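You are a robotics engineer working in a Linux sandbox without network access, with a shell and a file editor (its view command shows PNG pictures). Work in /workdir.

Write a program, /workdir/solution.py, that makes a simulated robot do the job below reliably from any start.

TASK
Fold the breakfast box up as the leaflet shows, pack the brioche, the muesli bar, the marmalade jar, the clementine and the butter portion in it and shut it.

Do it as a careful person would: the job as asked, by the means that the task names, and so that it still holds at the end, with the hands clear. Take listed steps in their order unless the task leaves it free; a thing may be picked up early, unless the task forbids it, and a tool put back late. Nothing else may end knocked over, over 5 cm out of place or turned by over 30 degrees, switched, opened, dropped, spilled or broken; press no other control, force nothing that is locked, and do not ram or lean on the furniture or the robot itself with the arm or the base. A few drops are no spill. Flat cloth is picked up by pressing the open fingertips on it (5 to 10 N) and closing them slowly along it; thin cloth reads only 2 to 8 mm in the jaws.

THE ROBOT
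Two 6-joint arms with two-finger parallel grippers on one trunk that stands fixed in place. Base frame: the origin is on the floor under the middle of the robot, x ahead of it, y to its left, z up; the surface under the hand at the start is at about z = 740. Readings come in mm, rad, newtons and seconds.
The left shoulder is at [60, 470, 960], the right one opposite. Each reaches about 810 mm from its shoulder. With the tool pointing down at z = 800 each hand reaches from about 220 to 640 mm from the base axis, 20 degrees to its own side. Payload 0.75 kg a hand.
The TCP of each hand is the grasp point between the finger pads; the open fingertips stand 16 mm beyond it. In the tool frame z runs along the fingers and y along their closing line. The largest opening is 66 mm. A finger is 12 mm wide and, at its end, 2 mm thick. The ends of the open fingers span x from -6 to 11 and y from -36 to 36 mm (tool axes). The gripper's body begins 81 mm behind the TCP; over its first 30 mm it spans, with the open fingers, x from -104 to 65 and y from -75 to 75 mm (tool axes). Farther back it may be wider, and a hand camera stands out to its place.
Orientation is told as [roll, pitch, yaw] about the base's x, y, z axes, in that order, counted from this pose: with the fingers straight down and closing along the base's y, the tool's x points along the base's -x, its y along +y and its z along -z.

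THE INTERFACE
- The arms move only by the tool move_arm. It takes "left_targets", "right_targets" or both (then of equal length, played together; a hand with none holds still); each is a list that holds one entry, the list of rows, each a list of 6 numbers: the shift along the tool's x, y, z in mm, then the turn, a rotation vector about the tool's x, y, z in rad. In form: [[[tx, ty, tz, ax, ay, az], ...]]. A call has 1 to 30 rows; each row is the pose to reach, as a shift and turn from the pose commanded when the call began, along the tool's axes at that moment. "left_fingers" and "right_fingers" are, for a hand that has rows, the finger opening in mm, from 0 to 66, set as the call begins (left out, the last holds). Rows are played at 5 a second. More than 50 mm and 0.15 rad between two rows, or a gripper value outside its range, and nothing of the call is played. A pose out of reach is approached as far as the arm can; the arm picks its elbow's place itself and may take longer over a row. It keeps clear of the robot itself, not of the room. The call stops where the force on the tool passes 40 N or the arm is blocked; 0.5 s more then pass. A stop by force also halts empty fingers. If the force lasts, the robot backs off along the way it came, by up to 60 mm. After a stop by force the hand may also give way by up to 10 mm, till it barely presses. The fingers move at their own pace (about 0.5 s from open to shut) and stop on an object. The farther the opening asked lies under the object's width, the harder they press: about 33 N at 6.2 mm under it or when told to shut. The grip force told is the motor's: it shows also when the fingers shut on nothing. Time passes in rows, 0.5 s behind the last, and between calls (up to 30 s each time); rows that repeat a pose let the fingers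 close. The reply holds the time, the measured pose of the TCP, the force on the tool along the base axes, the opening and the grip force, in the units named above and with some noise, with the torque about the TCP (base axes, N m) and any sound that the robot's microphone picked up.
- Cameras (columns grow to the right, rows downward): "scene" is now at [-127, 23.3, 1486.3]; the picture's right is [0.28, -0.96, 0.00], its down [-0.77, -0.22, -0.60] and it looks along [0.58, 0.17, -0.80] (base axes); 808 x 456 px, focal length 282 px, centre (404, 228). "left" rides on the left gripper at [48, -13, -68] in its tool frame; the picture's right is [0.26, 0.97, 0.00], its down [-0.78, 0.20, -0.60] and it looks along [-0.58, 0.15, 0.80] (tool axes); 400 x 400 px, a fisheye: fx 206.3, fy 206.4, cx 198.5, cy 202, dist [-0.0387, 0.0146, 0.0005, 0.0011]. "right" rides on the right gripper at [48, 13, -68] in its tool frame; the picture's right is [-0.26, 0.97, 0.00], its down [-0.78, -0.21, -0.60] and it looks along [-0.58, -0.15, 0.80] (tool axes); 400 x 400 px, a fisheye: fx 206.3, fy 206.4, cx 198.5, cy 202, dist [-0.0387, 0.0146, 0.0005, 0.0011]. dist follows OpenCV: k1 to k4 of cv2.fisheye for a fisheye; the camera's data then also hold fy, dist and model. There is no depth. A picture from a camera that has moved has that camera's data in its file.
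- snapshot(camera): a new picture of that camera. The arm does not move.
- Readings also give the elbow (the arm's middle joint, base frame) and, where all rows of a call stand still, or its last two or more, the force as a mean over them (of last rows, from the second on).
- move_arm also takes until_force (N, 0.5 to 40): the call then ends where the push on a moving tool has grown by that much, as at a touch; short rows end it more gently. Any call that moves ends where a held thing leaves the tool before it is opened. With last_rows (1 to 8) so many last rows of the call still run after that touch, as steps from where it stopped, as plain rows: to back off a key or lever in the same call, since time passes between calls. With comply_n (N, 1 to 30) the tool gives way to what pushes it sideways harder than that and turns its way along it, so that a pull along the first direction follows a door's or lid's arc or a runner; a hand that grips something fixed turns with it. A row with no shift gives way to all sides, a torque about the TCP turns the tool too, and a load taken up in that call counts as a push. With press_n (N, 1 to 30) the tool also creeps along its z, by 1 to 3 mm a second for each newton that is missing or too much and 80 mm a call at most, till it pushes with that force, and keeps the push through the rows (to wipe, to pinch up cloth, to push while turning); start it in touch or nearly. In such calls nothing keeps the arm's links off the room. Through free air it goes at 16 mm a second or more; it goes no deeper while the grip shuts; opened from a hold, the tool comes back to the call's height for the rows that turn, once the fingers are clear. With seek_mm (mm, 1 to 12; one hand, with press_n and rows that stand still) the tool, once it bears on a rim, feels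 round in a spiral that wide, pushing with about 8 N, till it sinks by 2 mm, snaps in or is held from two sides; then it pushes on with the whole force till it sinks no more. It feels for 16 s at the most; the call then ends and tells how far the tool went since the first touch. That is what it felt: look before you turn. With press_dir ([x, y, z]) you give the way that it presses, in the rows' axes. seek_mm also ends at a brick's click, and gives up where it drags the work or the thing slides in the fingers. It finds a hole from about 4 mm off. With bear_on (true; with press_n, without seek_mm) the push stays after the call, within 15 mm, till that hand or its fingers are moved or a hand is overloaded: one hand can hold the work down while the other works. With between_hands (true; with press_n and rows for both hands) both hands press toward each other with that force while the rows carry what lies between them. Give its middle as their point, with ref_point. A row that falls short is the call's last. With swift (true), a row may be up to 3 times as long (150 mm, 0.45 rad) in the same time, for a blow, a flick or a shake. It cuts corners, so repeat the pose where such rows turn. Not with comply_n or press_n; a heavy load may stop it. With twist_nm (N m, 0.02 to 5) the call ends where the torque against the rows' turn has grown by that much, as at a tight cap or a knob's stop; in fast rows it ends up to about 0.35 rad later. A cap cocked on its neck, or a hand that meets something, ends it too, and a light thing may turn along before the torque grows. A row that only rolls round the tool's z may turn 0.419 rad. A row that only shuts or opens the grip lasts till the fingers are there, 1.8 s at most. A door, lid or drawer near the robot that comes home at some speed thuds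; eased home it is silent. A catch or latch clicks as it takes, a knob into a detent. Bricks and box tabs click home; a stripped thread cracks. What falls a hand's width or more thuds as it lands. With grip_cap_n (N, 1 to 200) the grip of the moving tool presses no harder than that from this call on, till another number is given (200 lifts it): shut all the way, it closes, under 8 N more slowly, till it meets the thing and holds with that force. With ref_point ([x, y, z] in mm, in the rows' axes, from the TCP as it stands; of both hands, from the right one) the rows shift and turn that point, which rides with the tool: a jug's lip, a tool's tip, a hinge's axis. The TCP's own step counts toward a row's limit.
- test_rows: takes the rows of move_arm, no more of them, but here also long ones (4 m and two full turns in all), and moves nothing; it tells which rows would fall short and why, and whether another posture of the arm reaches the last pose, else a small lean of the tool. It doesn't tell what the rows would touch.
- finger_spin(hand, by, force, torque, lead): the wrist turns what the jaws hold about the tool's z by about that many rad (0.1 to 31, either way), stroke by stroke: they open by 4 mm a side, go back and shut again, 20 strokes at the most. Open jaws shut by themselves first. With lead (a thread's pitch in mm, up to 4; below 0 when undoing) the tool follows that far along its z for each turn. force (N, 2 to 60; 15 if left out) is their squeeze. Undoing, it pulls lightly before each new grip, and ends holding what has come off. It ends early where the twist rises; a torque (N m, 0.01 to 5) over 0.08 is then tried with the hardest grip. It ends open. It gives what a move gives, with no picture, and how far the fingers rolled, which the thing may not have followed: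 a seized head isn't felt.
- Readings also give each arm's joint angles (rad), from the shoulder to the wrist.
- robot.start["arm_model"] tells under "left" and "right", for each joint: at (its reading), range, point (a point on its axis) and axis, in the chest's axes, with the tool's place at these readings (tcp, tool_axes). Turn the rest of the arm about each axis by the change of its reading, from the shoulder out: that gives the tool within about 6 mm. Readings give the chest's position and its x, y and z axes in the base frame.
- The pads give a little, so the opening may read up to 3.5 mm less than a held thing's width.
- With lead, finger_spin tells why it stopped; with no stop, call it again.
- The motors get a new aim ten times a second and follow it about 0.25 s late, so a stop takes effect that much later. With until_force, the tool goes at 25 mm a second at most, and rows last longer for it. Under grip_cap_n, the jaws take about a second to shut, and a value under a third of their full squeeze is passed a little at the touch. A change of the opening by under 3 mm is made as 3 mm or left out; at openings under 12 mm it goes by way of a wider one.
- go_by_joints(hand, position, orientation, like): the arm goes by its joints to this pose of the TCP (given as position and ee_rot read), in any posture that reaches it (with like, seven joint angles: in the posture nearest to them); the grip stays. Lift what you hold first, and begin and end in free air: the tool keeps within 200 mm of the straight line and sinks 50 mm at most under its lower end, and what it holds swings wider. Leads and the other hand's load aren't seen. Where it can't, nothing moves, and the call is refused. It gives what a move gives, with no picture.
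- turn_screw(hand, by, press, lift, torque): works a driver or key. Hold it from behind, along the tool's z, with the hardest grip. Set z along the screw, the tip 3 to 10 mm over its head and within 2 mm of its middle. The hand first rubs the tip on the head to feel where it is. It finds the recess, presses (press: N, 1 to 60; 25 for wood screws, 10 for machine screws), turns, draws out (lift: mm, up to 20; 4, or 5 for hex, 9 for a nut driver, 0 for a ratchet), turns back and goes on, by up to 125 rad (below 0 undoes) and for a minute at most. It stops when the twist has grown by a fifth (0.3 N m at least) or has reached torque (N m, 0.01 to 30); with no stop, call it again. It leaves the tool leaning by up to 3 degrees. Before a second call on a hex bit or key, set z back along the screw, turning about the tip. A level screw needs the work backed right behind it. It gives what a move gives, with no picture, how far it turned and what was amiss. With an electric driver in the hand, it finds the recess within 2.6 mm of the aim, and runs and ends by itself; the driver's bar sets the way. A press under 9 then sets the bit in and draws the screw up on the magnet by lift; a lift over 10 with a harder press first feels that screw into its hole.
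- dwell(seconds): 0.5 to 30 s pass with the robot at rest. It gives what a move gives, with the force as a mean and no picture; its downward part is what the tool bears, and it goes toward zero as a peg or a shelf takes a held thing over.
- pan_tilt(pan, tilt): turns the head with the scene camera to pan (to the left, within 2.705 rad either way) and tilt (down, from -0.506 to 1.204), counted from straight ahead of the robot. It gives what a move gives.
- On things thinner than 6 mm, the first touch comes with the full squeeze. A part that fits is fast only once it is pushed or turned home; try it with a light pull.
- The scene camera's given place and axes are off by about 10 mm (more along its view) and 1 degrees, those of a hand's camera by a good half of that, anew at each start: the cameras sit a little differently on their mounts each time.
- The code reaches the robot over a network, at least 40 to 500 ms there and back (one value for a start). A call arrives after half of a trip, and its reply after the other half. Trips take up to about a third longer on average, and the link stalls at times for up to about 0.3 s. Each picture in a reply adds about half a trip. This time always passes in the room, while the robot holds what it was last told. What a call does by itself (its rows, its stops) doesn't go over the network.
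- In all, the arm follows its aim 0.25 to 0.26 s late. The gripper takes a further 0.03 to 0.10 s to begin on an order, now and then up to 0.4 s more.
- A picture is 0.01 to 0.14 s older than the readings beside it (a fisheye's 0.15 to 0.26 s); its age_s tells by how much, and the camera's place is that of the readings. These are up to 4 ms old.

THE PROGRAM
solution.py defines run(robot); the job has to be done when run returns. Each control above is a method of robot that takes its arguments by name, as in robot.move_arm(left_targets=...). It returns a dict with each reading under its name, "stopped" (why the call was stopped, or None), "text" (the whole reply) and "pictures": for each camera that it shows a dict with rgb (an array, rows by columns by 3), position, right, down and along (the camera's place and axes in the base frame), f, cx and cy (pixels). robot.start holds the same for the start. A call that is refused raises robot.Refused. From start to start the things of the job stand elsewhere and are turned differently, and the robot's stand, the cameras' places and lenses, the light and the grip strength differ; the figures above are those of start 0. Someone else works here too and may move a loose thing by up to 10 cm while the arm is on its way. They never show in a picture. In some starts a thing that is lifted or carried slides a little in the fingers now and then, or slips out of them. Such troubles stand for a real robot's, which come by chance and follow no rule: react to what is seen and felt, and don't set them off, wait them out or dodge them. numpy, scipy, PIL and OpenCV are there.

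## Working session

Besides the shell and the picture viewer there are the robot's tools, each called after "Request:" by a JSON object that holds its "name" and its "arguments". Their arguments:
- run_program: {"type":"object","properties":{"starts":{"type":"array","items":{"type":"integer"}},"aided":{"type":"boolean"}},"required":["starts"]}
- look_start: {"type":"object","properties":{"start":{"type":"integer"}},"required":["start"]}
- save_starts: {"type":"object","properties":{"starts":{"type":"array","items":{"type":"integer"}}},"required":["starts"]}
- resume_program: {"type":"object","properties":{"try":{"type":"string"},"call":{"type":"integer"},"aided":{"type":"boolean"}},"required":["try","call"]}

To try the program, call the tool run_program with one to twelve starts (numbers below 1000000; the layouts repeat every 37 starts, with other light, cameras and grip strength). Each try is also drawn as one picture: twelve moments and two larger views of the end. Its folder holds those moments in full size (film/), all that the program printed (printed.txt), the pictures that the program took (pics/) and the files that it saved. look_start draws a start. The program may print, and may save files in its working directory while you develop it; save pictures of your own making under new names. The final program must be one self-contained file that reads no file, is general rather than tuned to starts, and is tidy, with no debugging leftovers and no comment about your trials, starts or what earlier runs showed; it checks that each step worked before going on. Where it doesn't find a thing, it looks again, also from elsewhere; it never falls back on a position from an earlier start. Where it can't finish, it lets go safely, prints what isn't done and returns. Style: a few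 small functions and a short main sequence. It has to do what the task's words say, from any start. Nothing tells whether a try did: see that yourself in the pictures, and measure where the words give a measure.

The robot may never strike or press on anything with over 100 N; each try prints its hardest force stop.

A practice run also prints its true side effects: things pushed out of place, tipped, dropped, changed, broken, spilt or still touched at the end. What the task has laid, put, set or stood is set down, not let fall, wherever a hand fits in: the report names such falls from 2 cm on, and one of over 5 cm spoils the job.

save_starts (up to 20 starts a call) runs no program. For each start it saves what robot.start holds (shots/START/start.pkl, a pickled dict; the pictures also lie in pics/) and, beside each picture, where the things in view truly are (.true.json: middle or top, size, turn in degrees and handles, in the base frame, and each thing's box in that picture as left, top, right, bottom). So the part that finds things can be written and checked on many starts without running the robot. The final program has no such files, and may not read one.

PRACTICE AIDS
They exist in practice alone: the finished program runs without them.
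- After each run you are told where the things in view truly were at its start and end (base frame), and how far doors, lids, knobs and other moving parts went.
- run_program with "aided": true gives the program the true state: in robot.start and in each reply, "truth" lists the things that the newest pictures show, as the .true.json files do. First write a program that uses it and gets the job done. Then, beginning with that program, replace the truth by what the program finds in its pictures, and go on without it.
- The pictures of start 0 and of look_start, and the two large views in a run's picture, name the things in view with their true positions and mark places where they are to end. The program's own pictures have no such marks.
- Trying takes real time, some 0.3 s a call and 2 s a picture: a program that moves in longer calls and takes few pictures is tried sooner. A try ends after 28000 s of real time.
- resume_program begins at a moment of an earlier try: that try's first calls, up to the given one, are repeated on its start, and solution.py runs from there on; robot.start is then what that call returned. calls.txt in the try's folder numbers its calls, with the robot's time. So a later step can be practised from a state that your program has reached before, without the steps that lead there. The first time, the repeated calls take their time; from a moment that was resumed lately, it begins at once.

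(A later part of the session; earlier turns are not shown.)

```bash
cd /workdir; cat dev/p2b_food.py dev/p3_room.py dev/p5_fold.py
```

```text
# ---------------------------------------------------------------- the food
# A colour is log(red / green) + i log(green / blue), with the table taken as grey.

CRUST, GREEN, GOLD, YELLOW, BLUE = 0.28 + 0.33j, -0.4 + 0.28j, 0.15 + 0.52j, 0.08 + 0.38j, -0.17 - 0.15j
PEEL = [0.55 + 0.85j, 0.45 + 0.88j]


def slab_gap(points, length, width, height, corner):
    """How far points lie outside a slab with round corners; negative inside it."""
    q = np.abs(points[..., :2]) - (length / 2 - corner, width / 2 - corner)
    return np.maximum(np.linalg.norm(np.maximum(q, 0), axis=-1) + np.minimum(q.max(-1), 0) - corner, points[..., 2] - height)


class Food:
    """A thing to pack: its slab, its place in the box, how it is gripped, and its coloured patches (slab, colours)."""

    def __init__(self, name, slab, slot, grip_height, squeeze, *patches):
        self.name, self.slab, self.slot, self.patches = name, slab, slot, patches
        self.grip_height, self.squeeze, self.round = grip_height, squeeze, slab[0] == slab[1]
        self.frame, self.misses, self.fetched, self.fell_in, self.packed = None, 0, False, False, False

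    def gap(self, points):
        return slab_gap(apply(inv(self.frame), points), *self.slab)


def nearest(foods, points):
    """How far points lie from the nearest of these foods that has been seen."""
    return np.min([np.full(points.shape[:-1], 500)] + [food.gap(points) for food in foods if food.frame is not None], 0)


def breakfast():
    return [Food("muesli bar", (115, 33, 18, 2), (-6, 1, 0), 6, 4, ((115, 35, 9, 2), [GREEN])),
            Food("butter portion", (44, 32, 16, 2), (64, -38, 90), 6, 3, ((46, 36, 9, 2), [YELLOW, BLUE]), ((44, 15, 15, 2), [BLUE])),
            Food("clementine", (52, 52, 38, 26), (-43, 50, 0), 11, 4, ((52, 52, 19, 26), PEEL)),
            Food("marmalade jar", (40, 40, 40, 20), (42, 48, 0), 14, 9, ((39, 39, 38, 19), [GOLD])),
            Food("brioche", (115, 52, 34, 10), (-18, -59, 0), 11, 3, ((84, 46, 16, 19), [CRUST]))]


# ---------------------------------------------------------------- room to work in

HAND = np.array([(x, y, z, 1) for xs, w, zs in (((-32, 24), 75, (-86, -112)), ((-108,), 22, (-101, -151)),
                                                ((61,), 28, (-72, -110)), ((-45, 45), 45, (-260,)))
                 for x in xs for y in (-w, w) for z in zs], float).T
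LEAFLET_WIDTH, LEAFLET_HEIGHT, LEAFLET_SLOPE = 420.0, 270.0, 0.45


class Room:
    """What stands round the box: the leaflet, the table with the wall on its right, and the food."""

    def __init__(self, leaflet, table):
        self.leaflet, self.table, self.food = leaflet, table, breakfast()

    @property
    def loose(self):
        return [food for food in self.food if not food.packed]

    def gap(self, points):
        x, y, z = np.moveaxis(apply(inv(self.leaflet), points), -1, 0)
        leaflet = np.maximum(np.maximum(LEAFLET_SLOPE * z - x, np.abs(y) - LEAFLET_WIDTH / 2), z - LEAFLET_HEIGHT)
        return np.minimum(leaflet, apply(inv(self.table), points)[..., 1])

    def eases(self, arm, path, on_card=True):
        """For each way round of the hand: 1 or more if the path is comfortable, under 0 if it can't be done."""
        out, path = [], np.concatenate([backed(path[..., :1, :, :], 60), path], -3)
        inset, _, height = np.moveaxis(apply(inv(self.table), path[..., :3, 3]), -1, 0)
        backing = np.minimum(np.where(height < 4, inset / 15 - 1.3, np.inf), (path[..., 0, 3] - 250) / 25) + 3 * (not on_card)
        for flip in FLIPS:
            points = np.swapaxes((path @ flip)[..., :3, :] @ HAND, -1, -2)
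            platform = np.maximum(points[..., 0] - 190, points[..., 2] - 850)
            gap = np.minimum(np.minimum(self.gap(points) - 5, platform), 20 * (points[..., 2] - TABLE - CARD))
            q = arm.joints_for(path @ flip)
            slack, jump = np.minimum(q - Q_LOW, Q_HIGH - q).min(-1), np.abs(np.diff(q, axis=-2)).max((-1, -2)) > 4
            out.append(np.min([slack / 0.16, gap.min(-1) / 15, backing], (0, -1)) - 3 * jump)
        return np.array(out)

    def ease(self, arm, path):
        return self.eases(arm, path).max(0)

    def easiest(self, box, arm, *plans):
        return max(plans, key=lambda plan: min(self.ease(arm, plan(box)), 1))

    def footing(self, box, frames):
        """Like ease, for the box lying at each of these frames."""
        points = Box(np.eye(4), box.angles).points(3) @ np.swapaxes(frames[:, :3, :3], 1, 2) + frames[:, None, :3, 3]
        score = np.minimum((self.gap(points).min(1) - 8) / 15, apply(inv(self.table), points[:, :12])[..., 0].min(1) / 30)
        return np.minimum(score, np.maximum(0.7 + nearest(self.loose, points).min(1) / 100, 0.6))

    def best_frame(self, box, tasks, turns):
        """Where the box should lie for these tasks: each is an arm and the plans that it can choose from."""
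        frames = np.array([box.frame] + [pose((x, y, TABLE), rz(a * DEG)) for x in range(320, 521, 15)
                                         for y in range(-340, 61, 20) for a in turns])
        score = np.minimum(self.footing(box, frames), 1)
        for arm, *plans in tasks:
            alive = score > min(score.max() - 1, -0.7)
            frames = frames[alive]
            eases = [self.ease(arm, frames[:, None] @ plan(Box(np.eye(4), box.angles))) for plan in plans]
            score = np.minimum(score[alive], np.max(eases, 0))
        way = np.linalg.norm((frames - box.frame)[:, :2] * (200, 0, 0, 1), axis=(1, 2))
        return frames[np.argmax(score - way / 1500 - 0.2 * (way > 0))]

    def swept(self, box, goal, tasks):
        """The points, low over the table, that the box passes on its way to a goal and the hands in their tasks there."""
        points, there = [Box(blend(box.frame, goal, t), box.angles).points() for t in np.linspace(0, 1, 8)], Box(goal, box.angles)
        hand = np.concatenate([HAND[:3].T * (1, y, 1) * size for y, size in grid(np.linspace(-1, 1, 7), (0.4, 0.7, 1))])
        for arm, *plans in tasks:
            path = self.easiest(there, arm, *plans)(there)
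            points += [apply(T @ FLIPS[np.argmax(self.eases(arm, path))], hand) - 10 * UP for T in path]
        points = np.concatenate(points)
        return points[points[:, 2] < TABLE + 65]


# ---------------------------------------------------------------- plans: paths of a hand, given the box

def outward(name):
    """The signs of x and y in the part of the blank where this panel's crease lies."""
    return np.sign(PANELS[name][1])


def turning(box, name, hand, angles):
    return np.array([box.crease(name) @ bent(a) @ hand for a in angles])


def plan_slide(box):
    return np.array([box.frame @ pose((0, -70, CARD), DOWN)])


def plan_lift_ear(ear):
    """One fingertip stands at the ear's crease, the other takes its end by the edge, and the hand rolls."""
    x, y = outward(ear)
    return lambda box: turning(box, ear, across((28, -25 * x * y, 0.5), 3), range(0, 53, 4))


def plan_lever(ear):
    """The lifted ear, taken across its width, is the lever that gets its side off the table."""
    x, y = outward(ear)
    return lambda box: turning(box, PANELS[ear][0], across((29.4, 123 * x * y, 5.5)), range(0, 57, 4))


def plan_roll_side(side):
    """One fingertip stands in the crease, the other finger lies against the side's edge, and the hand rolls."""
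    return lambda box: turning(box, side, across((29 * np.cos(box.angles[side] * DEG) - 1, 0, 2.5)), range(0, 51, 5))


def plan_fold(name, hand, start, end):
    return lambda box: turning(box, name, hand, np.linspace(box.angles[name] if start is None else start, end, 25))


def plan_hold(name, hand):
    return lambda box: turning(box, name, hand, [box.angles[name]])


def plan_side(side):
    """The box is lifted on the way, so that a bent ear can pass the panel under it."""
    lifts = [pose(UP * z) for z in np.interp(np.linspace(88, 145, 25), (92, 120, 129, 136), (0, 10, 10, 0))]
    return lambda box: lifts @ plan_fold(side, gripping(36, 0, 180), 88, 145)(box)


def plan_ear(ear):
    x, y = outward(ear)
    return plan_fold(ear, gripping(34, -40 * x * y, 90 * x * y), None, 150)


# ---------------------------------------------------------------- handling the box

def arrive(job, arm, plan, opening, back=60, flip=None, look=True):
    """Brings a hand before the start of a plan, looks at the box from there and gives the path as it then is."""
    if flip is None:
        flip = FLIPS[np.argmax(job.room.eases(arm, plan(job.box)))]
    job.body.travel(arm, backed(plan(job.box)[0] @ flip, back), opening)
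    if look:
        job.look(arm)
    return plan(job.box) @ flip


def take_panel(job, arm, plan, flip=None, ranges={}):
    """Grips a panel by its faces at the start of a plan and gives the path."""
    for _ in range(3):
        path = arrive(job, arm, plan, 32, flip=flip)
        if job.body.move(arm, [backed(path[0], 30), path[0]], 12):
            job.body.grip(arm, 0, rows=1)
        if 1.0 < arm.opening < 14:
            return path
        rp(job.body, 'no card', arm)
        let_go(job, arm, 32)
        job.look(arm, ranges)
    raise Trouble("the fingers find no card")


def let_go(job, arm, opening=26, back=60):
    job.body.move(arm, [arm.aim, arm.aim, backed(arm.aim, back)], 15, opening, grip_cap_n=200)


def place_box(job, tasks, handles, turns=range(-42, 29, 7)):
    """Moves the box, by the best of these handles, to where the arms can do these tasks."""
    body, room, arm = job.body, job.room, job.body.right
    job.locate_food([job.view()])
    for _ in range(3):
        eases = [room.ease(arm, plan(job.box)) for plan in handles]
        plans = [plan for plan, ease in zip(handles, eases) if ease >= min(0.2, max(eases))]
        goal = room.best_frame(job.box, tasks + [(arm, *plans)], turns)
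        clear_way(job, room.swept(job.box, goal, tasks))
        if np.allclose(goal, job.box.frame):
            return
        way = np.array([blend(job.box.frame, goal, t) for t in np.linspace(0, 1, 12)]) @ inv(job.box.frame)
        eases = [room.eases(arm, way @ plan(job.box)[0]) for plan in plans]
        best = np.argmax([min(e.max(), 1) for e in eases])
        hand = handles[plans[best]](job, arm, plans[best], FLIPS[np.argmax(eases[best])])[0]
        lift, force = (0, -8 * UP) if plans[best] is plan_slide else (2, 0 * UP)
        body.move(arm, [(raised(blend(job.box.frame, goal, t) @ inv(job.box.frame) @ hand, lift), force)
                        for t in np.linspace(0, 1, 6)], 10)
        job.box.frame = goal
        let_go(job, arm, min(66, arm.opening + 22))
        job.look(arm)


def press_blank(job, arm, plan, flip):
    path = arrive(job, arm, plan, 50, flip=flip)
    job.body.move(arm, [backed(path[0], 15), path[0]], 10)
    return path


def lift_ear(job, ear):
    body, arm, press = job.body, job.body.right, -13 * UP
    for _ in range(6):
        path = arrive(job, arm, plan_lift_ear(ear), 66)
        crease = job.box.crease(ear)
        landing = pose(crease[:3, 0] * 3) @ path[0]
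        body.move(arm, [raised(landing, 10)], free=True)
        body.move(arm, [landing, (landing, -4 * UP)], 4)
        path = raised(path, np.clip(arm.tip[2, 3] - landing[2, 3], -3, 4))
        rocking = [pose(-crease[:3, 0]) @ turn(path[0, :3, 3], crease[:3, 1], -a * DEG) @ path[0] for a in np.linspace(0.5, 3, 9)]
        body.move(arm, [(rocking[0], press)], 4)
        smooth = body.move(arm, [(T, press) for T in rocking], 4, 30, grip_cap_n=5); rp(body, 'pinch', arm)
        smooth &= body.move(arm, [(raised(T, i / 6), press * min(1, 1.6 - i / 10)) for i, T in enumerate(path[1:])], 4); rp(body, 'roll', arm)
        job.box.angles[ear] = 24 if arm.opening > 40 else 3
        body.wait(2)
        body.move(arm, [raised(arm.aim, z) for z in (4, 6, 8)] + [raised(path[-5], 60)], 15, 66, grip_cap_n=200)
        job.look(arm, {ear: (0, 45)})
        if job.box.angles[ear] > 16:
            return
        press = press - UP * (2 if smooth else -3)
    raise Trouble(f"the {ear} doesn't come off the table")


def take_ear(job, arm, plan, flip=None):
    """Grips a lifted ear across its width at the start of a plan and gives the path."""
    for _ in range(3):
        path = arrive(job, arm, plan, 66, 70, flip)
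        job.body.move(arm, [backed(path[0], 45), path[0]], 10)
        job.body.grip(arm, 30, 14, rows=4)
        if arm.opening > 36:
            return path
        let_go(job, arm, 66)
    raise Trouble("the fingers find no ear")


def lever_side(job, ear):
    body, arm, side = job.body, job.body.right, PANELS[ear][0]
    for _ in range(4):
        if job.box.angles[ear] <= 16:
            lift_ear(job, ear)
        place_box(job, [(arm, plan_roll_side(side)), (arm, plan_side(side))], {plan_lever(ear): take_ear})
        path = take_ear(job, arm, plan_lever(ear))
        body.move(arm, [(T, -3 * UP) for T in path], 6)
        body.wait(3)
        job.box.angles[side] = 27
        away = raised(backed(path[-1], 3), 2)
        body.move(arm, [away] * 4 + [backed(away, 45), backed(path[4], 80)], 12, 66, grip_cap_n=200)
        job.look(arm, {side: (0, 45), ear: (-10, 45)})
        if job.box.angles[side] > 14:
            return
    raise Trouble(f"the {side} side doesn't come off the table")


def flatten_ear(job, ear):
    """Pushes the lever back in line with its side, where it won't jam."""
    body, arm, (x, y) = job.body, job.body.right, outward(ear)
    R = (job.box.crease(PANELS[ear][0]) @ across((0, 0, 0), -15))[:3, :3]
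    path = arrive(job, arm, lambda box: np.array([pose(apply(box.crease(ear) @ bent(a), (45, -22 * x * y, 1.5)), R)
                                                  for a in (45, 20, -8)]), 0, 20, look=False)
    body.move(arm, list(path), 6); rp(body, 'poke', arm)
    body.wait(2)
    body.move(arm, [path[0], backed(path[0], 40)])
    job.box.angles[ear] = 6


def roll_side(job, side):
    body, arm = job.body, job.body.right
    for _ in range(6):
        angle, span = job.box.angles[side], 58 * np.cos(job.box.angles[side] * DEG)
        if angle > 46:
            return
        path = arrive(job, arm, plan_roll_side(side), min(66, span + 16), 75)
        body.move(arm, [backed(path[0], 15), (path[0], -3 * UP)], 8)
        body.grip(arm, span - 5, 12)
        body.move(arm, [(T, -6 * UP) for T in path], 5); rp(body, 'rolled', arm)
        body.wait(3)
        job.box.angles[side] = rest = 0.62 * (angle + 41)
        body.move(arm, list(path[max(1, round((rest - angle) / 5)):][::-1]), 8)
        let_go(job, arm, min(66, span + 16), 75)
        job.look(arm, {side: (10, 70)})
    raise Trouble(f"the {side} side doesn't come up")


def crease_side(job, side):
    """Bends a side far inward and holds it there, so that it springs back to about upright."""
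    body, arm = job.body, job.body.right
    for enough in (81, 79, 75):
        roll_side(job, side)
        path = arrive(job, arm, plan_side(side), 52)
        start = pose(apply(job.box.crease(side) @ bent(job.box.angles[side]), (36, 0, 0)), path[0, :3, :3])
        body.move(arm, [backed(start, 40), start], 12)
        body.move(arm, [blend(start, path[0], t) for t in np.linspace(0, 1, 7)], 12, 0, grip_cap_n=10)
        body.grip(arm, 0, rows=1); rp(body, 'shut', arm)
        if body.move(arm, [(T, -2 * max(0, i - 20) * UP) for i, T in enumerate(path)], 10):
            body.wait(5); rp(body, 'low', arm)
        body.move(arm, list(path[::-2]), 10)
        let_go(job, arm)
        job.box.angles.update({side: 86, side + " front ear": -5, side + " back ear": -5})
        job.look(arm, {side: (40, 100)})
        if job.box.angles[side] > enough:
            return
    raise Trouble(f"the {side} side doesn't stay up")


def side_handles(*sides):
    return {plan_hold(side, gripping(38, 0, 180)): take_panel for side in sides}


def raise_side(job, ears):
    """Raises the side that has the handiest of these ears, or the one that is already begun."""
    def merit(ear):
        begun = max(job.box.angles[ear], job.box.angles[PANELS[ear][0]]) > 14
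        return begun, min(1, job.room.ease(job.body.right, plan_lift_ear(ear)(job.box)))
    ear = max(ears, key=merit)
    side = PANELS[ear][0]
    if job.box.angles[side] <= 14:
        lever_side(job, ear); mark(job, 'flatten ' + side)
        flatten_ear(job, ear)
    crease_side(job, side)
    job.creased.append(side)


def raise_sides(job):
    arm = job.body.right
    if max(job.box.angles.values()) <= 14:
        place_box(job, [(arm, *map(plan_lift_ear, EARS))], {plan_slide: press_blank}, place_of(job.box.frame)[2:])
    if not job.creased:
        raise_side(job, EARS)
    second = "far" if "near" in job.creased else "near"
    ears = [ear for ear in EARS if second in ear]
    place_box(job, [(arm, *map(plan_lift_ear, ears)), (arm, *map(plan_lever, ears)), (arm, plan_roll_side(second)),
                    (arm, plan_side(second))], side_handles(*job.creased))
    raise_side(job, ears)


def plan_pin(box):
    """The left fingertips come down on the end of the blank."""
    return np.array([box.crease("front") @ across((100, 0, z), 48) @ pose(R=rz(90 * DEG)) for z in (15, 5)])


def crease_panel(job, name, plans, seconds, rest):
    """Overbends a panel and holds it, so that it springs back to about this angle."""
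    body, arm = job.body, job.body.right
    if name in job.creased:
        return
    for _ in range(3):
        path = take_panel(job, arm, job.room.easiest(job.box, arm, *plans), ranges={name: (-12, 92)})
        held = body.move(arm, list(path), 12); rp(body, 'over', arm)
        if held:
            body.wait(seconds)
            body.move(arm, list(path[round(14 * (1 - max(0, job.box.angles[name]) / rest)):][::-1]), 12)
            held = arm.opening > 1.0
        job.box.angles[name] = rest
        let_go(job, arm)
        if held:
            return job.creased.append(name)
        job.look(arm, {name: (-12, 92)})
    raise Trouble(f"the {name} doesn't stay folded")


def fold_ears(job):
    body, left, right = job.body, job.body.left, job.body.right
    place_box(job, [(left, plan_pin)] + [(right, plan_ear(ear)) for ear in EARS], side_handles("near", "far"))
    body.retire(right)
    pin = arrive(job, left, plan_pin, 50, 40, look=False)
    body.move(left, [*pin, (pin[1], -9 * UP)], 10)
    for ear in EARS:
        crease_panel(job, ear, [plan_ear(ear)], 4, 87)
    let_go(job, left, 50, 90)
    body.retire(left)
```

```bash
cd /workdir; cat dev/p4_see.py
```

```text
# ---------------------------------------------------------------- seeing

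MOUNTS = {name: pose((47.8, 13.3 * s, -68), Rotation.from_matrix(
    [[-0.256 * s, -0.776, -0.5765], [0.967, -0.205 * s, -0.153 * s], [0, -0.5965, 0.8027]]).as_matrix())
    for name, s in (("left", -1), ("right", 1))}
FINGER_EDGES = (((8.8, 3.4, 13.7), (16.1, 18.9, -22.8), 14), ((-21.5, 5.5, -39.6), (-2.7, 0.4, 12.0), 18),
                ((2.8, 0.0, 16.0), (7.0, 0.1, 16.1), 3))


class View:
    """A picture and the pose of its camera."""

    def __init__(self, picture, frame=None):
        self.lens, self.frame, self.distant = picture, frame, "dist" not in picture
        if frame is None:
            axes = np.transpose([picture["right"], picture["down"], picture["along"]])
            self.frame = pose(picture["position"], Rotation.from_matrix(axes).as_matrix())
        self.rgb = cv2.GaussianBlur(np.asarray(picture["rgb"], np.float32), (0, 0), 0.7)
        self.tone = np.log(self.rgb + 12)
        self.brown = self.tone[..., 0] - self.tone[..., 2]

    def project(self, points, frame=None):
        frame, lens = self.frame if frame is None else frame, self.lens
        c = (points - frame[:3, 3]) @ frame[:3, :3]
        scale = 1 / np.maximum(c[..., 2], 1)
        if "dist" in lens:
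            r = np.hypot(c[..., 0], c[..., 1]) + 1e-9
            angle = np.arctan2(r, c[..., 2])
            scale = angle * np.polyval([*lens["dist"][::-1], 1], angle ** 2) / r
        return c[..., :2] * scale[..., None] * (lens["f"], lens.get("fy", lens["f"])) + (lens["cx"], lens["cy"])

    def profiles(self, points, outs, reach, frame=None):
        """Lines of pixels across edges, a quarter pixel apart: their places, their colours and their directions."""
        at = self.project(points, frame)
        normals = unit(self.project(points + outs, frame) - at)
        pixels = at[:, None] + normals[:, None] * np.arange(-reach - 2, reach + 2.1, 0.25)[:, None]
        return pixels, sample(self.rgb, pixels), normals


def sample(image, pixels):
    """The values of an image at an array of pixels; 0 outside it."""
    flat = pixels.reshape(-1, 2).astype(np.float32)
    block = np.resize(flat, (len(flat) // 4096 + 1, 4096, 2))
    values = cv2.remap(image, block, None, cv2.INTER_LINEAR)
    return values.reshape(-1, *image.shape[2:])[:len(flat)].reshape(pixels.shape[:-1] + image.shape[2:])


def grid(*axes):
    return np.stack(np.meshgrid(*axes, indexing="ij"), -1).reshape(-1, len(axes)).astype(float)


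def lying(places):
    """Frames on the table for places given as x, y and degrees."""
    x, y, a = np.moveaxis(np.asarray(places, float), -1, 0)
    c, s, o = np.cos(a * DEG), np.sin(a * DEG), 0 * a
    return np.moveaxis([[c, -s, o, x], [s, c, o, y], [o, o, o + 1, o + TABLE], [o, o, o, o + 1]], (0, 1), (-2, -1))


def place_of(frame):
    return np.r_[frame[:2, 3], np.arctan2(frame[1, 0], frame[0, 0]) / DEG]


def spread(places, points):
    frames = lying(places)
    return points @ np.swapaxes(frames[:, :3, :3], 1, 2) + frames[:, None, :3, 3]


def search(score, middle, span, step, rounds=3):
    """The parameters with the best score, on ever finer grids."""
    middle, span, step = (np.array(v, float) for v in (middle, span, step))
    for _ in range(rounds):
        trials = middle + grid(*(np.arange(-n, n + 1) for n in np.round(span / step))) * step
        scores = np.concatenate([score(part) for part in np.array_split(trials, len(trials) // 2000 + 1)])
        middle, span, step = trials[scores.argmax()], np.minimum(span, step), step / 3
    return middle, scores.max()


def strongest(strength, pixels, least):
    """For each profile the pixel of its strongest edge, and whether that is a clear one."""
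    best, most = strength.argmax(1), strength.max(1)
    near = np.abs(np.arange(strength.shape[1]) - best[:, None]) < 8
    weights = near * np.maximum(strength - 0.7 * most[:, None], 1e-6)
    found = (pixels[:, 8:-8] * weights[..., None]).sum(1) / weights.sum(1, keepdims=True)
    return found, (most > least) & (best > 1) & (best < strength.shape[1] - 2)


def finger_points(opening):
    """Points on the fingers' edges in the tool's axes, and the directions of these edges."""
    lines = [(np.linspace(a, b, n) + (0, opening / 2, 0))[::s] * (1, s, 1) for s in (-1, 1) for a, b, n in FINGER_EDGES]
    return np.concatenate(lines), np.concatenate([unit(np.gradient(line, axis=0)) for line in lines])


def match_fingers(view, mount, opening, reach):
    points, along = finger_points(opening)
    pixels, colours, normals = view.profiles(points, unit(np.cross(along, points - mount[:3, 3])), reach, mount)
    grey = colours.mean(-1)
    found, clear = strongest((grey[:, 16:] - grey[:, :-16]) * (grey[:, :-16] < 110), pixels, 15)
    return points[clear], found[clear], normals[clear]


def rim_points():
    """Points along the edges of all panels: the panel's number, the point, the way out of the panel, the edge's way."""
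    rows = []
    for number, (*_, outline) in enumerate(PANELS.values()):
        corners = np.c_[outline, np.full(len(outline), CARD / 2)]
        for a, b in zip(corners, np.roll(corners, 1, 0)):
            out, n = np.cross(unit(b - a), UP), int(np.linalg.norm(b - a) / 5)
            out *= np.sign(out @ (a - corners.mean(0)))
            rows += [(number, a + (b - a) * t, out, unit(b - a)) for t in (np.arange(n) + 0.5) / max(n, 1)]
    return [np.array(column) for column in zip(*rows)]


RIM_PANEL, RIM_POINT, RIM_OUT, RIM_ALONG = rim_points()
HULLS = [ConvexHull(outline).equations for *_, outline in PANELS.values()]


def carried(frames, vectors, shift=1):
    return np.einsum("nij,nj->ni", frames[:, :3, :3], vectors) + shift * frames[:, :3, 3]


def first_hit(frames, eye, points):
    """How far along each line of sight the first panel is met, the point being at 1."""
    nearest = np.full(len(points), np.inf)
    for frame, hull in zip(frames, HULLS):
        start, rays = apply(inv(frame), eye), (points - eye) @ frame[:3, :3]
        for z in (0.3, CARD - 0.3):
            t = (z - start[2]) / (rays[:, 2] + 1e-9)
            inside = ((start[:2] + rays[:, :2] * t[:, None]) @ hull[:, :2].T + hull[:, 2]).max(1) < 0
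            nearest = np.where(inside & (t > 0), np.minimum(nearest, t), nearest)
    return nearest


def contours(box, view):
    """The box's edges as a view shows them: panels, places in these, places, ways out, and which have no card behind."""
    frames, eye = box.frames(), view.frame[:3, 3]
    own = frames[RIM_PANEL]
    outs = unit(np.cross(carried(own, RIM_POINT) - eye, carried(own, RIM_ALONG, 0)))
    outs *= np.sign((outs * carried(own, RIM_OUT, 0)).sum(1, keepdims=True))
    local = RIM_POINT + UP * CARD / 2 * np.sign((outs * own[:, :3, 2]).sum(1, keepdims=True))
    points = carried(own, local)
    distance = np.linalg.norm(points - eye, axis=1, keepdims=True)
    beside = np.concatenate([points + outs * d for d in (0.5, 4.5, 4.5 + 2 * distance / view.lens["f"])])
    depth = (first_hit(frames, eye, beside).reshape(3, -1).min(0) - 1) * distance[:, 0]
    free = depth > 20
    return RIM_PANEL[free], local[free], points[free], outs[free], np.isinf(depth[free])


def match_card(view, box, reach):
    """Finds the box's edges within so many pixels of where they should be; also gives the panels of those it misses."""
    panels, local, points, outs, outermost = contours(box, view)
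    pixels, colours, normals = view.profiles(points, outs, reach)
    total, blue = colours.sum(-1), colours[..., 2]
    brown = (colours[..., 0] - blue) / (total + 10)
    fitting = np.where(outermost[:, None], brown[:, :-16] - brown[:, 16:] > 0.06, np.minimum(brown[:, :-16], brown[:, 16:]) > 0.11)
    found, clear = strongest((blue[:, 12:-4] - blue[:, 4:-12]) * fitting * (total[:, 16:] > 120), pixels, 6)
    hidden = ((total < 230) & (brown < 0.11)).any(1)
    return panels[clear], local[clear], found[clear], normals[clear], panels[~clear & ~hidden & outermost]


def misfit(view, frame, points, found, normals):
    return ((view.project(points, frame) - found) * normals).sum(1)


def solve(errors, x, spreads, scale):
    """Robust least squares in pixels; each parameter is expected within its spread of 0."""
    for _ in range(4):
        r = errors(x)
        J = np.array([(errors(x + d) - r) * 100 for d in np.eye(len(x)) / 100]).T
        weights = 1 / (scale ** 2 + r ** 2)
        x = x - np.linalg.solve(J.T * weights @ J + np.diag(spreads ** -2.0), J.T * weights @ r + x / spreads ** 2)
    return x


def find_blank(view):
    """The frame of the flat blank in a view of the whole table, and how well it stands out."""
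    *_, points, outs, _ = contours(Box(np.eye(4)), View(view.lens, pose((0, 0, 800))))
    brown = cv2.GaussianBlur(view.brown, (0, 0), 2)

    def score(places):
        inner, outer = (sample(brown, view.project(spread(places, (points + d * outs)[::6]))) for d in (-14, 14))
        return np.clip(inner - outer, -0.3, 0.3).mean(1)
    place, best = search(score, (430, -120, 0), (250, 450, 78), (22, 22, 6))
    return lying(place), best


def find_leaflet(view):
    """The frame at the foot of the leaflet, from its ten brown drawings."""
    def on_sheet(*rows):
        return np.array([(s * 0.5, y, s * 0.866) for s, ys in rows for y in ys])
    columns = (-154, -51, 51, 154)
    drawings = on_sheet((50, (-120, -102, -84, 84, 102, 120)), (146, columns), (233, columns))
    gaps = on_sheet((50, (-185, -20, 20, 185)), (100, columns), (192, columns), (280, columns))
    brown = cv2.GaussianBlur(view.brown, (0, 0), 2)

    def score(places):
        inner, outer = (sample(brown, view.project(spread(places, points))) for points in (drawings, gaps))
        paper = np.median(outer, 1, keepdims=True)
        return np.minimum(inner - paper, 0.4).mean(1) - np.abs(outer - paper).mean(1)
    return lying(search(score, (700, -150, 0), (250, 600, 30), (20, 20, 6))[0])


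def find_table(view):
    """The frame at the near right corner of the table."""
    depth, width = TABLE_SIZE
    sides = [((150, width, 0), (depth - 30, width, 0), (0, 1, 0)), ((150, 0, 0), (depth - 30, 0, 0), (0, -1, 0)),
             ((depth, 30, 0), (depth, width - 30, 0), (1.5, 0, 0))]
    tone = cv2.GaussianBlur(view.tone, (0, 0), 1.5)

    def score(places):
        inner, outer = (sample(tone, view.project(spread(places, np.concatenate(
            [np.linspace(a, b, 16) + d * np.array(out) for a, b, out in sides])))) for d in (-14, 10))
        return np.sqrt(np.minimum(np.abs(inner - outer).max(-1), 0.4)).mean(1)
    return lying(search(score, (200, -850, 0), (170, 350, 16), (17, 14, 2))[0])


def find_mount(arm, shots):
    """Roughly how far a hand's camera sits off its place, from the fingers in its pictures."""
    def score(shifts):
        total, mount = 0, MOUNTS[arm.name]
        for view, _, opening in shots:
            points, along = finger_points(opening)
            outs = unit(np.cross(along, points - mount[:3, 3]))
            inner, outer = (sample(view.tone, view.project(points + d * outs - shifts[:, None], mount)) for d in (-1, 1))
            total = total + np.clip((outer - inner).mean(-1), -0.5, 0.6).mean(1)
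        return total
    return search(score, (0, 0, 0), (15, 15, 15), (1.5, 1.5, 1.5), 2)[0]


def calibrate(scene, blank, shots):
    """Fits the blank, the head camera and each arm's joint offsets and camera to the outlines of card and fingers."""
    given = scene.frame

    def adopt(x):
        scene.frame = given @ nudge(x[3:9])
        for arm, part in zip(shots, x[9:].reshape(-1, 12)):
            arm.offsets, mount = part[:6] / 200, MOUNTS[arm.name]
            arm.mount = pose(mount[:3, 3] + part[6:9], nudge(part[6:])[:3, :3] @ mount[:3, :3])
            for view, q, _ in shots[arm]:
                view.frame = arm.forward(q + arm.offsets) @ arm.mount
        return Box(lying(place_of(blank) + x[:3]))

    def errors(x):
        frame = adopt(x).frame
        return np.concatenate([misfit(view, None, apply(frame, local), *rest) for view, (_, local, *rest, _) in cards] +
                              [misfit(view, arm.mount, *match) for arm, view, match in fingers])

    views = [scene] + [shot[0] for arm in shots for shot in shots[arm]]
    x = np.concatenate([np.zeros(9)] + [np.r_[np.zeros(6), find_mount(arm, shots[arm]), 0, 0, 0] for arm in shots])
    spreads = np.array([20, 20, 2, 10, 10, 15, 3, 3, 3] + [4, 3, 3, 9, 9, 9, 5, 5, 5, 1.5, 1.5, 1.5] * len(shots))
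    for reach in (45, 35, 25, 16, 10, 6, 4, 3, 3):
        box = adopt(x)
        cards = [(view, match_card(view, box, min(reach, 8) if view is scene else reach)) for view in views]
        fingers = [(arm, view, match_fingers(view, arm.mount, opening, min(reach - 1, 6)))
                   for arm in shots for view, _, opening in shots[arm]]
        x = solve(errors, x, spreads, reach / 6)
    box = adopt(x)
    return box, [(np.abs(misfit(view, None, apply(box.frame, local), *rest)) < 1).sum() for view, (_, local, *rest, _) in cards]


def shift_box(box, views, span):
    """The box moved, within this span, to where its outline stands out best."""
    rims = []
    for view in views:
        *_, points, outs, outermost = contours(box, view)
        rims.append([apply(inv(box.frame), (points + d * outs)[outermost][::5]) for d in (-7, 7)])

    def score(places):
        total = 0
        for view, rim in zip(views, rims):
            inner, outer = (view.project(spread(places, points)) for points in rim)
            step = np.clip(sample(view.brown, inner) - sample(view.brown, outer), -0.3, 0.3)
            total = total + (step * (sample(view.rgb[..., 2], outer) > 70)).sum(1)
        return total
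    return Box(lying(search(score, place_of(box.frame), (span, span, span / 4), (9, 9, 3), 2)[0]), box.angles)


def fit_box(box, views, doubts, reaches):
    """Fits the box's place and its doubtful creases (degrees) to its edges, sought within these reaches (mm)."""
    def model(x):
        return Box(lying(place_of(box.frame) + x[:3]), box.angles).folded({n: box.angles[n] + d for n, d in zip(doubts, x[6:])})

    def errors(x):
        frames = model(x).frames()
        return np.concatenate([misfit(view, pose(x[3:6] * view.distant) @ view.frame, carried(frames[panels], local), found, normals)
                               / (1 + view.distant) for view, (panels, local, found, normals, _) in zip(views, matches)])

    x = np.zeros(6 + len(doubts))
    for reach in reaches:
        matches = [match_card(view, model(x), max(3, reach * (0.35 if view.distant else 1.3))) for view in views]
        x = solve(errors, x, np.array([20, 20, 5, 1, 1, 1, *doubts.values()], float), max(0.5, reach / 6))
    return model(x)


def support(box, views):
    """For each panel, how many points of its edges are seen in their place and how many are not."""
    seen, missed, frames = np.zeros(len(PANELS)), np.zeros(len(PANELS)), box.frames()
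    for view in views:
        panels, local, found, normals, others = match_card(view, box, 3)
        close = np.exp(-(misfit(view, None, carried(frames[panels], local), found, normals) / 3) ** 2)
        np.add.at(seen, panels, close)
        np.add.at(missed, others, 1)
    return seen, missed


def likeliest(boxes, views):
    """The first of these boxes, unless another fits the views clearly better."""
    return max(boxes, key=lambda box: np.subtract(*support(box, views)).sum() + 4 * (box is boxes[0]))


def track(box, views, ranges):
    """The box as a hand's and the head's views show it; ranges name creases that may be anywhere between two angles."""
    fits = []
    for span in (0, 54, 135):
        fits.append(fit_box(shift_box(box, views[-1:], span), views[-1:], {}, (12, 6, 3)))
        seen, missed = support(fits[-1], views[-1:])
        if seen.sum() > max(150, 6 * missed.sum()):
            break
    box, doubts = likeliest(fits, views), {name: 1 for name in ("far", "near", "back") if box.angles[name] > 10}
    for name, (low, high) in ranges.items():
        box = likeliest([box] + [box.folded({name: angle}) for angle in np.arange(low, high, 4)], views)
        if low <= box.angles[name] <= high:
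            doubts[name] = 10
    return fit_box(box, views, doubts, (6, 3, 2))


def track_lid(box, view):
    """The box as the head sees it when its lid may be shut, ajar or sprung open."""
    box = fit_box(box.folded({"back": 88, "lid": 92, "flap": 82}), [view], {}, (12, 6, 3))
    lids = [(88, 76)] + [(back, lid) for back in range(30, 64, 3) for lid in range(28, 64, 3)]
    return likeliest([box] + [box.folded({"back": back, "lid": lid}) for back, lid in lids], [view])


def likeness(view, colours):
    """How much each pixel looks like one of these colours, from 0 to 1."""
    table = sample(view.tone, view.project(grid(range(220, 700, 12), range(-200, 400, 12), [TABLE])))
    red, green, blue = np.moveaxis(view.tone - np.median(table[table[:, 2] >= np.sort(table[:, 2])[-50] - 0.2], 0), -1, 0)
    ratios = ((red - green) + 1j * (green - blue))[..., None] / np.array(colours)
    alike = np.interp(np.abs(ratios), (0.3, 0.7, 1.5, 2.6), (0, 1, 1, 0)) * np.exp(-(ratios.imag * np.abs(colours) / 0.11) ** 2)
    return (alike * (ratios.real > 0)).max(-1).astype(np.float32) * (view.rgb.max(-1) > 60)


def find_food(food, view, vacant, middle, span):
    """The frame at which a food shows best in a vacant part of the table, and how well it does, from 0 to 1."""
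    patches = []
    for slab, colours in food.patches:
        points = grid(*(np.linspace(-1, 1, 5 + side // 5) * (side / 2 + 9) for side in slab[:2]), [0])
        weights = np.clip(-slab_gap(points, *slab) / 4, -1, 1)
        patches.append((likeness(view, colours), points + UP * slab[2], weights / weights[weights > 0].sum()))

    def score(places):
        fits = [sample(image, view.project(spread(places, points))) @ weights for image, points, weights in patches]
        return np.maximum(fits, 0).prod(0) ** (1 / len(fits)) * vacant(lying(places)[:, :3, 3])
    place, best = search(score, (*middle, 0), (span, span, 0 if food.round else 90), (13, 13, 20), 4)
    return lying(place), best
```

```bash
cd /workdir; cat dev/p6_front.py dev/p7_lid.py dev/p8_job.py dev/p9_run.py
```

```text
# ---------------------------------------------------------------- the front wall

LATCHED = {"front": 90, "top": 90, "inner": 90, "far": 89, "near": 89, "far front ear": 90, "near front ear": 90}
SPRUNG = {"front": 51, "top": 43, "inner": 69, "far": 85, "near": 85, "far front ear": 86, "near front ear": 86}


def rocked(box, angle):
    """The box with its front lifted, while the end of its lid stays on the table."""
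    return Box(box.frame @ turn(np.array([0, -388, 0]), (1, 0, 0), angle * DEG), box.angles)


def ploughing(box, front, over, opening):
    """The left hand and its force where one fingertip has raised the front wall and bent the inner wall over."""
    tip = (-2, 0, 58) + apply(bent(90 + over / 2), (6.9, 0, 0)) + apply(bent(90 + over), (35, 0, -1.5))
    force = -np.interp(over, (0, 18, 45, 70, 126), (1.5, 3, 2, 0.5, 0)), 0, -np.interp(over, (0, 60, 126), (0, 4, 7))
    lean, crease = np.interp(front + over, (24, 90, 180, 216, 250), (46, 42, 18, 4, -6)), box.crease("front")
    hand = across(apply(bent(front - 90), tip + (0, 50, 0)), lean, -np.interp(lean, (0, 15, 30, 45), (38, 33, 22, 5)))
    return crease @ hand @ pose((0, opening / 2, 0)), (crease @ bent(front - 90))[:3, :3] @ force


def plan_plough(box):
    return np.array([ploughing(box, min(a, 90), max(0, a - 90), 50 * (a > 80))[0] for a in range(24, 241, 12)])


def plan_steady(box):
    """The right hand rocks the box by its near side, sets it down and holds that side all but upright."""
    return np.array([rocked(box, rock).crease("near") @ bent(lean) @ gripping(38, 65, 195)
                     for rock, lean in ((0, box.angles["near"]), (8, 72), (1, 76), (0, 86))])


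def plan_press(y):
    """The right fingertips come down on the ridge of the doubled wall, the lower one near its inner edge."""
    R = ry(-3 * DEG) @ rz(13 * DEG) @ rx(-3 * DEG) @ DOWN
    return lambda box: np.array([box.crease("front") @ pose((-2, y, z), R) for z in (80, 63)])


def roll_front(job):
    """Raises the front wall, rolls the inner wall over the ears and pinches both. Gives the left hand's pose."""
    body, left, right = job.body, job.body.left, job.body.right
    steady = take_panel(job, right, plan_steady)
    box, flip = job.box, FLIPS[np.argmax(job.room.eases(left, plan_plough(job.box)))]
    front, over = max(24, box.angles["front"] - 12), max(0, box.angles["top"] + box.angles["inner"] - 25)
    body.move(right, [steady[1 if front < 30 else 3]], 10)
    start = ploughing(box, front, over, 62 * (over > 0))[0] @ flip
    body.travel(left, backed(start, 50), 62 * (over > 0))
    body.move(left, [start], 10)
    body.move(right, [steady[2 if front < 30 else 3]], 6)
    stages = [([(a, over) for a in np.linspace(front, 82, 10)], 62 * (over > 0))]
    for low, high, opening in ((0, 80, 62), (80, 115, 50), (115, 140, 40), (140, 160, 28)):
        stages.append(([(90, max(a, over)) for a in range(low, high, 4)], opening))
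    for angles, opening in stages:
        pushes = [(T @ flip, force) for T, force in (ploughing(box, *a, opening) for a in angles)]
        holds = [(steady[3], -7 * UP - force * (1, 1, 0)) for _, force in pushes]
        body.together({left: pushes, right: holds}, 5, {left: opening}); st(job, opening, left)
    for _ in range(4):
        hold = box.crease("front") @ across((1 - left.opening / 2, 50, 24), 0, -38) @ flip
        body.move(left, [(hold, -5 * UP)] * 8, 5, 0); st(job, 'full', left)
    return hold


def bear_down(body, arm, T, reading):
    """Presses down at a pose ever harder, till the force reads this much. Tells whether the hand stayed on."""
    force = 8
    for rows in (2, 2, 2, 2, 4, 12):
        stopped = not body.move(arm, [(T, -force * UP)] * rows, 4); rp(body, 'bear %d' % force, arm)
        if arm.tip[2, 3] < T[2, 3] - 15:
            return False
        if stopped:
            break
        force += np.clip(0.6 * (reading - np.linalg.norm(arm.force)), 0, 12)
    return True


def reach_ridge(job, y):
    above, ridge = arrive(job, job.body.right, plan_press(y), 30, 25)
    job.body.move(job.body.right, [above], 5, free=True)
    return ridge


def seat_front(job, y):
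    """Presses the latched wall home and keeps it there a while, so that it stays."""
    for _ in range(3):
        ridge = reach_ridge(job, y)
        pressed = bear_down(job.body, job.body.right, ridge, 30)
        st(job, 'seated', job.body.right)
        job.body.move(job.body.right, [ridge, backed(ridge, 60)], 15)
        if pressed:
            return


def latch_front(job, hold):
    """Presses the ridge down while the left fingers keep the walls together. Tells whether the tabs clicked."""
    body, left, right = job.body, job.body.left, job.body.right
    job.box, body.clicked = job.box.folded(LATCHED), False
    ridge = reach_ridge(job, -75)
    for _ in range(4):
        body.move(left, [hold] * 6, 5, 0, grip_cap_n=6); st(job, 'soft', left)
        if not bear_down(body, right, ridge, 34):
            body.move(right, [ridge, backed(ridge, 40)], 15)
            ridge = reach_ridge(job, -75)
            continue
        st(job, 'borne', right)
        body.grip(left, 13, rows=15); st(job, 'o13', left)
        if body.clicked:
            break
    body.move(left, [hold] * 3 + [raised(hold, 70)], 10, 24); st(job, 'out', left)
    body.retire(left); st(job, 'gone', right)
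    body.move(right, [ridge, backed(ridge, 60)], 15)
    return body.clicked


def front_holds(job):
    """Looks whether the front wall is latched or has sprung open."""
    views = [job.view(job.body.right), job.view()]
    job.box = likeliest([fit_box(job.box.folded(state), views, {}, (12, 6, 3)) for state in (LATCHED, SPRUNG)], views)
    return job.box.angles["front"] > 80


def fold_front(job):
    left, right = job.body.left, job.body.right
    for _ in range(3):
        place_box(job, [(left, plan_plough), (right, plan_steady), (right, plan_press(-75)), (right, plan_press(40))],
                  side_handles("far", "near"))
        hold = roll_front(job)
        let_go(job, right)
        if 6 < left.opening < 14 and latch_front(job, hold):
            seat_front(job, 40)
            seat_front(job, -40)
        else:
            let_go(job, left, 66, 80)
            job.body.retire(left)
        if front_holds(job):
            return
        job.look(right, {"inner": (-40, 100), "front": (0, 90)})
    raise Trouble("the front wall doesn't latch")


# ---------------------------------------------------------------- the back wall and the lid

def plan_hold_front(y, heading):
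    return plan_hold("front", pose((0, 0, 3.5)) @ gripping(30, y, heading))


def plan_tip_back(box):
    """The tray is tipped onto its back wall, which the table keeps flat."""
    crease, hand = box.crease("back"), plan_hold_front(0, 180)(box)[0]
    return np.array([crease @ bent(-a) @ inv(crease) @ hand for a in np.linspace(0, 92, 20)])


def plan_wing(wing, heading=105):
    x = outward(wing)[0]
    return plan_fold(wing, gripping(37, -54 * x, heading * x), None, 172)


def plan_flap(box):
    """The lid is lowered while its flap is bent, so that the hand can follow."""
    stages = np.linspace((box.angles["back"], box.angles["flap"]), (28, 135), 25)
    return np.array([box.folded({"back": back}).crease("flap") @ bent(a) @ gripping(30, 0, 160) for back, a in stages])


FRONT_HANDLES = {plan_hold_front(0, heading): take_panel for heading in (180, 205)}
FRONT_HOLDS = [plan_hold_front(20, heading) for heading in (205, 218)]


def raise_back(job):
    body, arm = job.body, job.body.right
    tasks = [(arm, lambda box, plan=plan: plan(box.folded({"back": 30})))
             for plan in (plan_wing("far wing"), plan_wing("near wing"), plan_flap)]
    for _ in range(3):
        place_box(job, [(body.left, *FRONT_HOLDS), (arm, plan_tip_back)] + tasks, FRONT_HANDLES)
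        if job.box.angles["back"] > 20:
            return
        path = take_panel(job, arm, plan_tip_back)
        body.move(arm, [(T, -UP * max(0, i - 13)) for i, T in enumerate(path)], 20); rp(body, 'tipped', arm)
        body.wait(15)
        body.move(arm, list(path[::-1]), 20)
        job.box.angles["back"] = 30
        let_go(job, arm, 40)
        job.look(arm, {"back": (0, 60)})
    raise Trouble("the back wall doesn't come up")


def fold_lid_edges(job):
    body, left = job.body, job.body.left
    body.retire(body.right)
    hold = take_panel(job, left, job.room.easiest(job.box, left, *FRONT_HOLDS))[0]
    body.move(left, [(hold, -8 * UP)])
    for wing in ("far wing", "near wing"):
        crease_panel(job, wing, [plan_wing(wing, heading) for heading in (105, 98)], 8, 89)
    crease_panel(job, "flap", [plan_flap], 5, 79)
    let_go(job, left, 40)
    body.retire(left)


def pushing_lid(box, angle):
    """The right hand and its force where it has turned the lid this far from flat."""
    back, reach = min(angle, 90), np.interp(angle, (30, 90, 110, 125, 150), (150, 110, 60, 60, 120))
    p = apply(bent(back), (58, 0, 0)) + apply(bent(angle), (reach, 0, -1.5))
    force = np.interp(angle, (30, 90, 110), (0, 2, 4)) * bent(angle)[:3, 2]
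    crease = box.crease("back")
    return crease @ across(p, np.interp(angle, (30, 90, 150), (82, 45, 0))), crease[:3, :3] @ force


def plan_shut(box):
    return np.array([pushing_lid(box, angle)[0] for angle in range(25, 181, 5)])


def plan_tuck(box):
    """The left fingertips stop the tray, rise before the flap, push it in and go down with it."""
    return np.array([box.crease("front") @ across((x, 0, z), 58) @ pose(R=rz(90 * DEG))
                     for x, z in ((4, 45), (30, 55), (30, 118), (0, 113), (-29, 102), (-21, 74))])


def push_lid(job):
    """The right hand pushes the lid over, and the left one tucks the flap in as it comes down."""
    body, left, right = job.body, job.body.left, job.body.right
    tuck = arrive(job, left, plan_tuck, 20)
    body.move(left, tuck[:1], 10)
    flip = FLIPS[np.argmax(job.room.eases(right, plan_shut(job.box)))]
    arrive(job, right, plan_shut, 0, flip=flip, look=False)

    def pushes(*angles):
        return [(T @ flip, force) for T, force in (pushing_lid(job.box, angle) for angle in angles)]
    body.move(right, pushes(*range(25, 154, 4)), 12); rp(body, 'pushed', right)
    body.move(left, tuck[1:-1], 8); rp(body, 'tuck', left)
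    body.together({left: tuck[-1:], right: pushes(167)}, 4); rp(body, 'down', left)
    body.move(left, [backed(tuck[-1], 60)], 10)
    if body.move(right, pushes(170), 4) and right.tip[2, 3] < right.aim[2, 3] + 2:
        rp(body, 'entered', right)
        home = pushes(180)[0][0]
        body.move(right, pushes(177) + [(home, -8 * UP)] * 8, 4)
    rp(body, 'home', right)
    body.move(right, [right.aim, raised(right.aim, 80)], 10)


def shut_lid(job):
    body = job.body
    for _ in range(4):
        place_box(job, [(body.right, plan_shut), (body.left, plan_tuck)], FRONT_HANDLES)
        body.retire(body.right)
        push_lid(job)
        body.retire(body.right)
        body.retire(body.left)
        job.box = track_lid(job.box, job.view()); print('lid', job.box.angles['back'], job.box.angles['lid'])
        if job.box.angles["lid"] > 85:
            return
    raise Trouble("the lid doesn't stay shut")


# ---------------------------------------------------------------- the job

def outlooks(arm, target):
    """Varied poses of a hand, well above the table, from which its camera sees the target."""
    way = (target - arm.shoulder)[:2]
    far = np.clip(np.linalg.norm(way) - 30, 420, 610)
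    for radius, swing, height, tilt, roll in ((280, 0, 290, (far - 400) / 7, 0), (far - 40, 14, 200, 20, -85),
                                              (far, 0, 110, 25, -20), (far - 40, -12, 200, 20, 60), (far, 0, 230, 45, 145)):
        p = arm.shoulder[:2] + radius * rz(swing * DEG)[:2, :2] @ unit(way)
        yield reaching(arm, (min(p[0], 460), p[1], TABLE + height), tilt) @ pose(R=rz(-roll * DEG))


class Job:
    """The robot and what it knows of the room and the box."""

    def __init__(self, robot):
        self.body, self.room, self.box, self.head, self.creased = Body(robot), None, None, None, []

    def view(self, arm=None):
        if arm is None:
            return View(self.body.picture("scene"), self.head)
        self.body.wait(0.5)
        return View(self.body.picture(arm.name), arm.forward(arm.q + arm.offsets) @ arm.mount)

    def look(self, arm, ranges={}):
        self.box = track(self.box, [self.view(arm), self.view()], ranges)

    def seek(self, food, view, others, middle=(480, 80), span=400):
        """Looks for a food on the table, where the box and these others aren't. Tells whether it is seen."""
        def vacant(points):
            (x, y, _), eye = apply(inv(self.room.table), points).T, view.frame[:3, 3]
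            around = (points + grid((-15, 15), (-15, 15), [food.slab[2] / 2])[:, None]).reshape(-1, 3)
            card = np.sort(first_hit(self.box.frames(), eye, around).reshape(4, -1), 0)[1]
            in_sight = np.isinf(card) | (food.fell_in & (card > 1) & (tray_gap(self.box, points) < 0))
            in_sight &= self.room.gap(np.linspace(points, eye, 16)).min(0) > 0
            return in_sight & (x > 0) & (x < TABLE_SIZE[0]) & (y < TABLE_SIZE[1]) & (nearest(others, points) > 8)
        frame, clearness = find_food(food, view, vacant, middle, span); dbg_food(self, food, view, frame, clearness)
        if clearness > 0.28:
            food.frame = frame
        return clearness > 0.28

    def locate_food(self, views):
        """Finds the food that isn't packed yet in as many of these views as it takes."""
        found = []
        for view in views:
            for food in self.room.loose:
                if food not in found and self.seek(food, view, found):
                    found.append(food)
            if len(found) == len(self.room.loose):
                break
        return found

    def overviews(self):
        """Views of the table: by the head, and then by the hands from ever new places."""
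        yield self.view()
        for arm, target in ((self.body.left, (350, 100, TABLE)), (self.body.right, (500, -100, TABLE))):
            for T in outlooks(arm, target):
                self.body.travel(arm, raised(T, 40), 66)
                view = self.view(arm)
                self.body.retire(arm)
                yield view

    def survey(self):
        body = self.body
        body.play({arm: arm.swing([drawn_up(arm.goal), drawn_up(np.eye(6)[0] * 0.15)]) for arm in body.arms}, free=True)
        for pan in (-0.1, -0.5, 0.3):
            body.robot.pan_tilt(pan=pan, tilt=0.85)
            body.wait(0.5)
            scene = self.view()
            blank, clearness = find_blank(scene)
            if clearness > 0.12:
                break
        else:
            raise Trouble("the blank is not to be seen")
        shots = {arm: [] for arm in body.arms}
        for arm in body.arms:
            for T in outlooks(arm, apply(blank, (0, 40, 0))):
                body.play({arm: arm.swing([arm.joints_for(T)])}, {arm: 66}, True)
                shots[arm].append((self.view(arm), arm.q, arm.opening))
            body.retire(arm)
        self.box, counts = calibrate(scene, blank, shots); self.shots = shots; self.scene = scene
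        self.head, self.room = scene.frame, Room(find_leaflet(scene), find_table(scene))
        self.locate_food([scene] + [shot[0] for shot in shots[body.left]])


def stand_clear(job):
    """Lets go with both hands and takes them away."""
    for arm in job.body.arms[::-1]:
        if arm.tip[2, 3] < TABLE + 200:
            let_go(job, arm, min(66, arm.opening + 22))
        job.body.retire(arm)


def attempt(job, step, tries=3):
    """Does a step, beginning anew where it has got to if there is trouble. Tells whether it is done."""
    for _ in range(tries):
        try:
            step(job)
            return True
        except (Trouble, job.body.robot.Refused) as trouble:
            print("Trouble:", trouble)
        stand_clear(job)
        if job.box:
            job.box = track(job.box, [job.view()], {})
    return False


STEPS = (("find the box and the food", Job.survey), ("fold the sides up", raise_sides), ("fold the ears in", fold_ears),
         ("fold and latch the front wall", fold_front), ("fold the back wall up", raise_back),
         ("fold the lid's wings and flap", fold_lid_edges), ("pack the food", pack), ("shut the lid", shut_lid))


def run(robot):
    job = Job(robot)
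    for done, (_, step) in enumerate(STEPS):
        if not attempt(job, step):
            print("Not done:", "; ".join(what for what, _ in STEPS[done:]))
            return
    print("The box is folded, packed and shut.")
```

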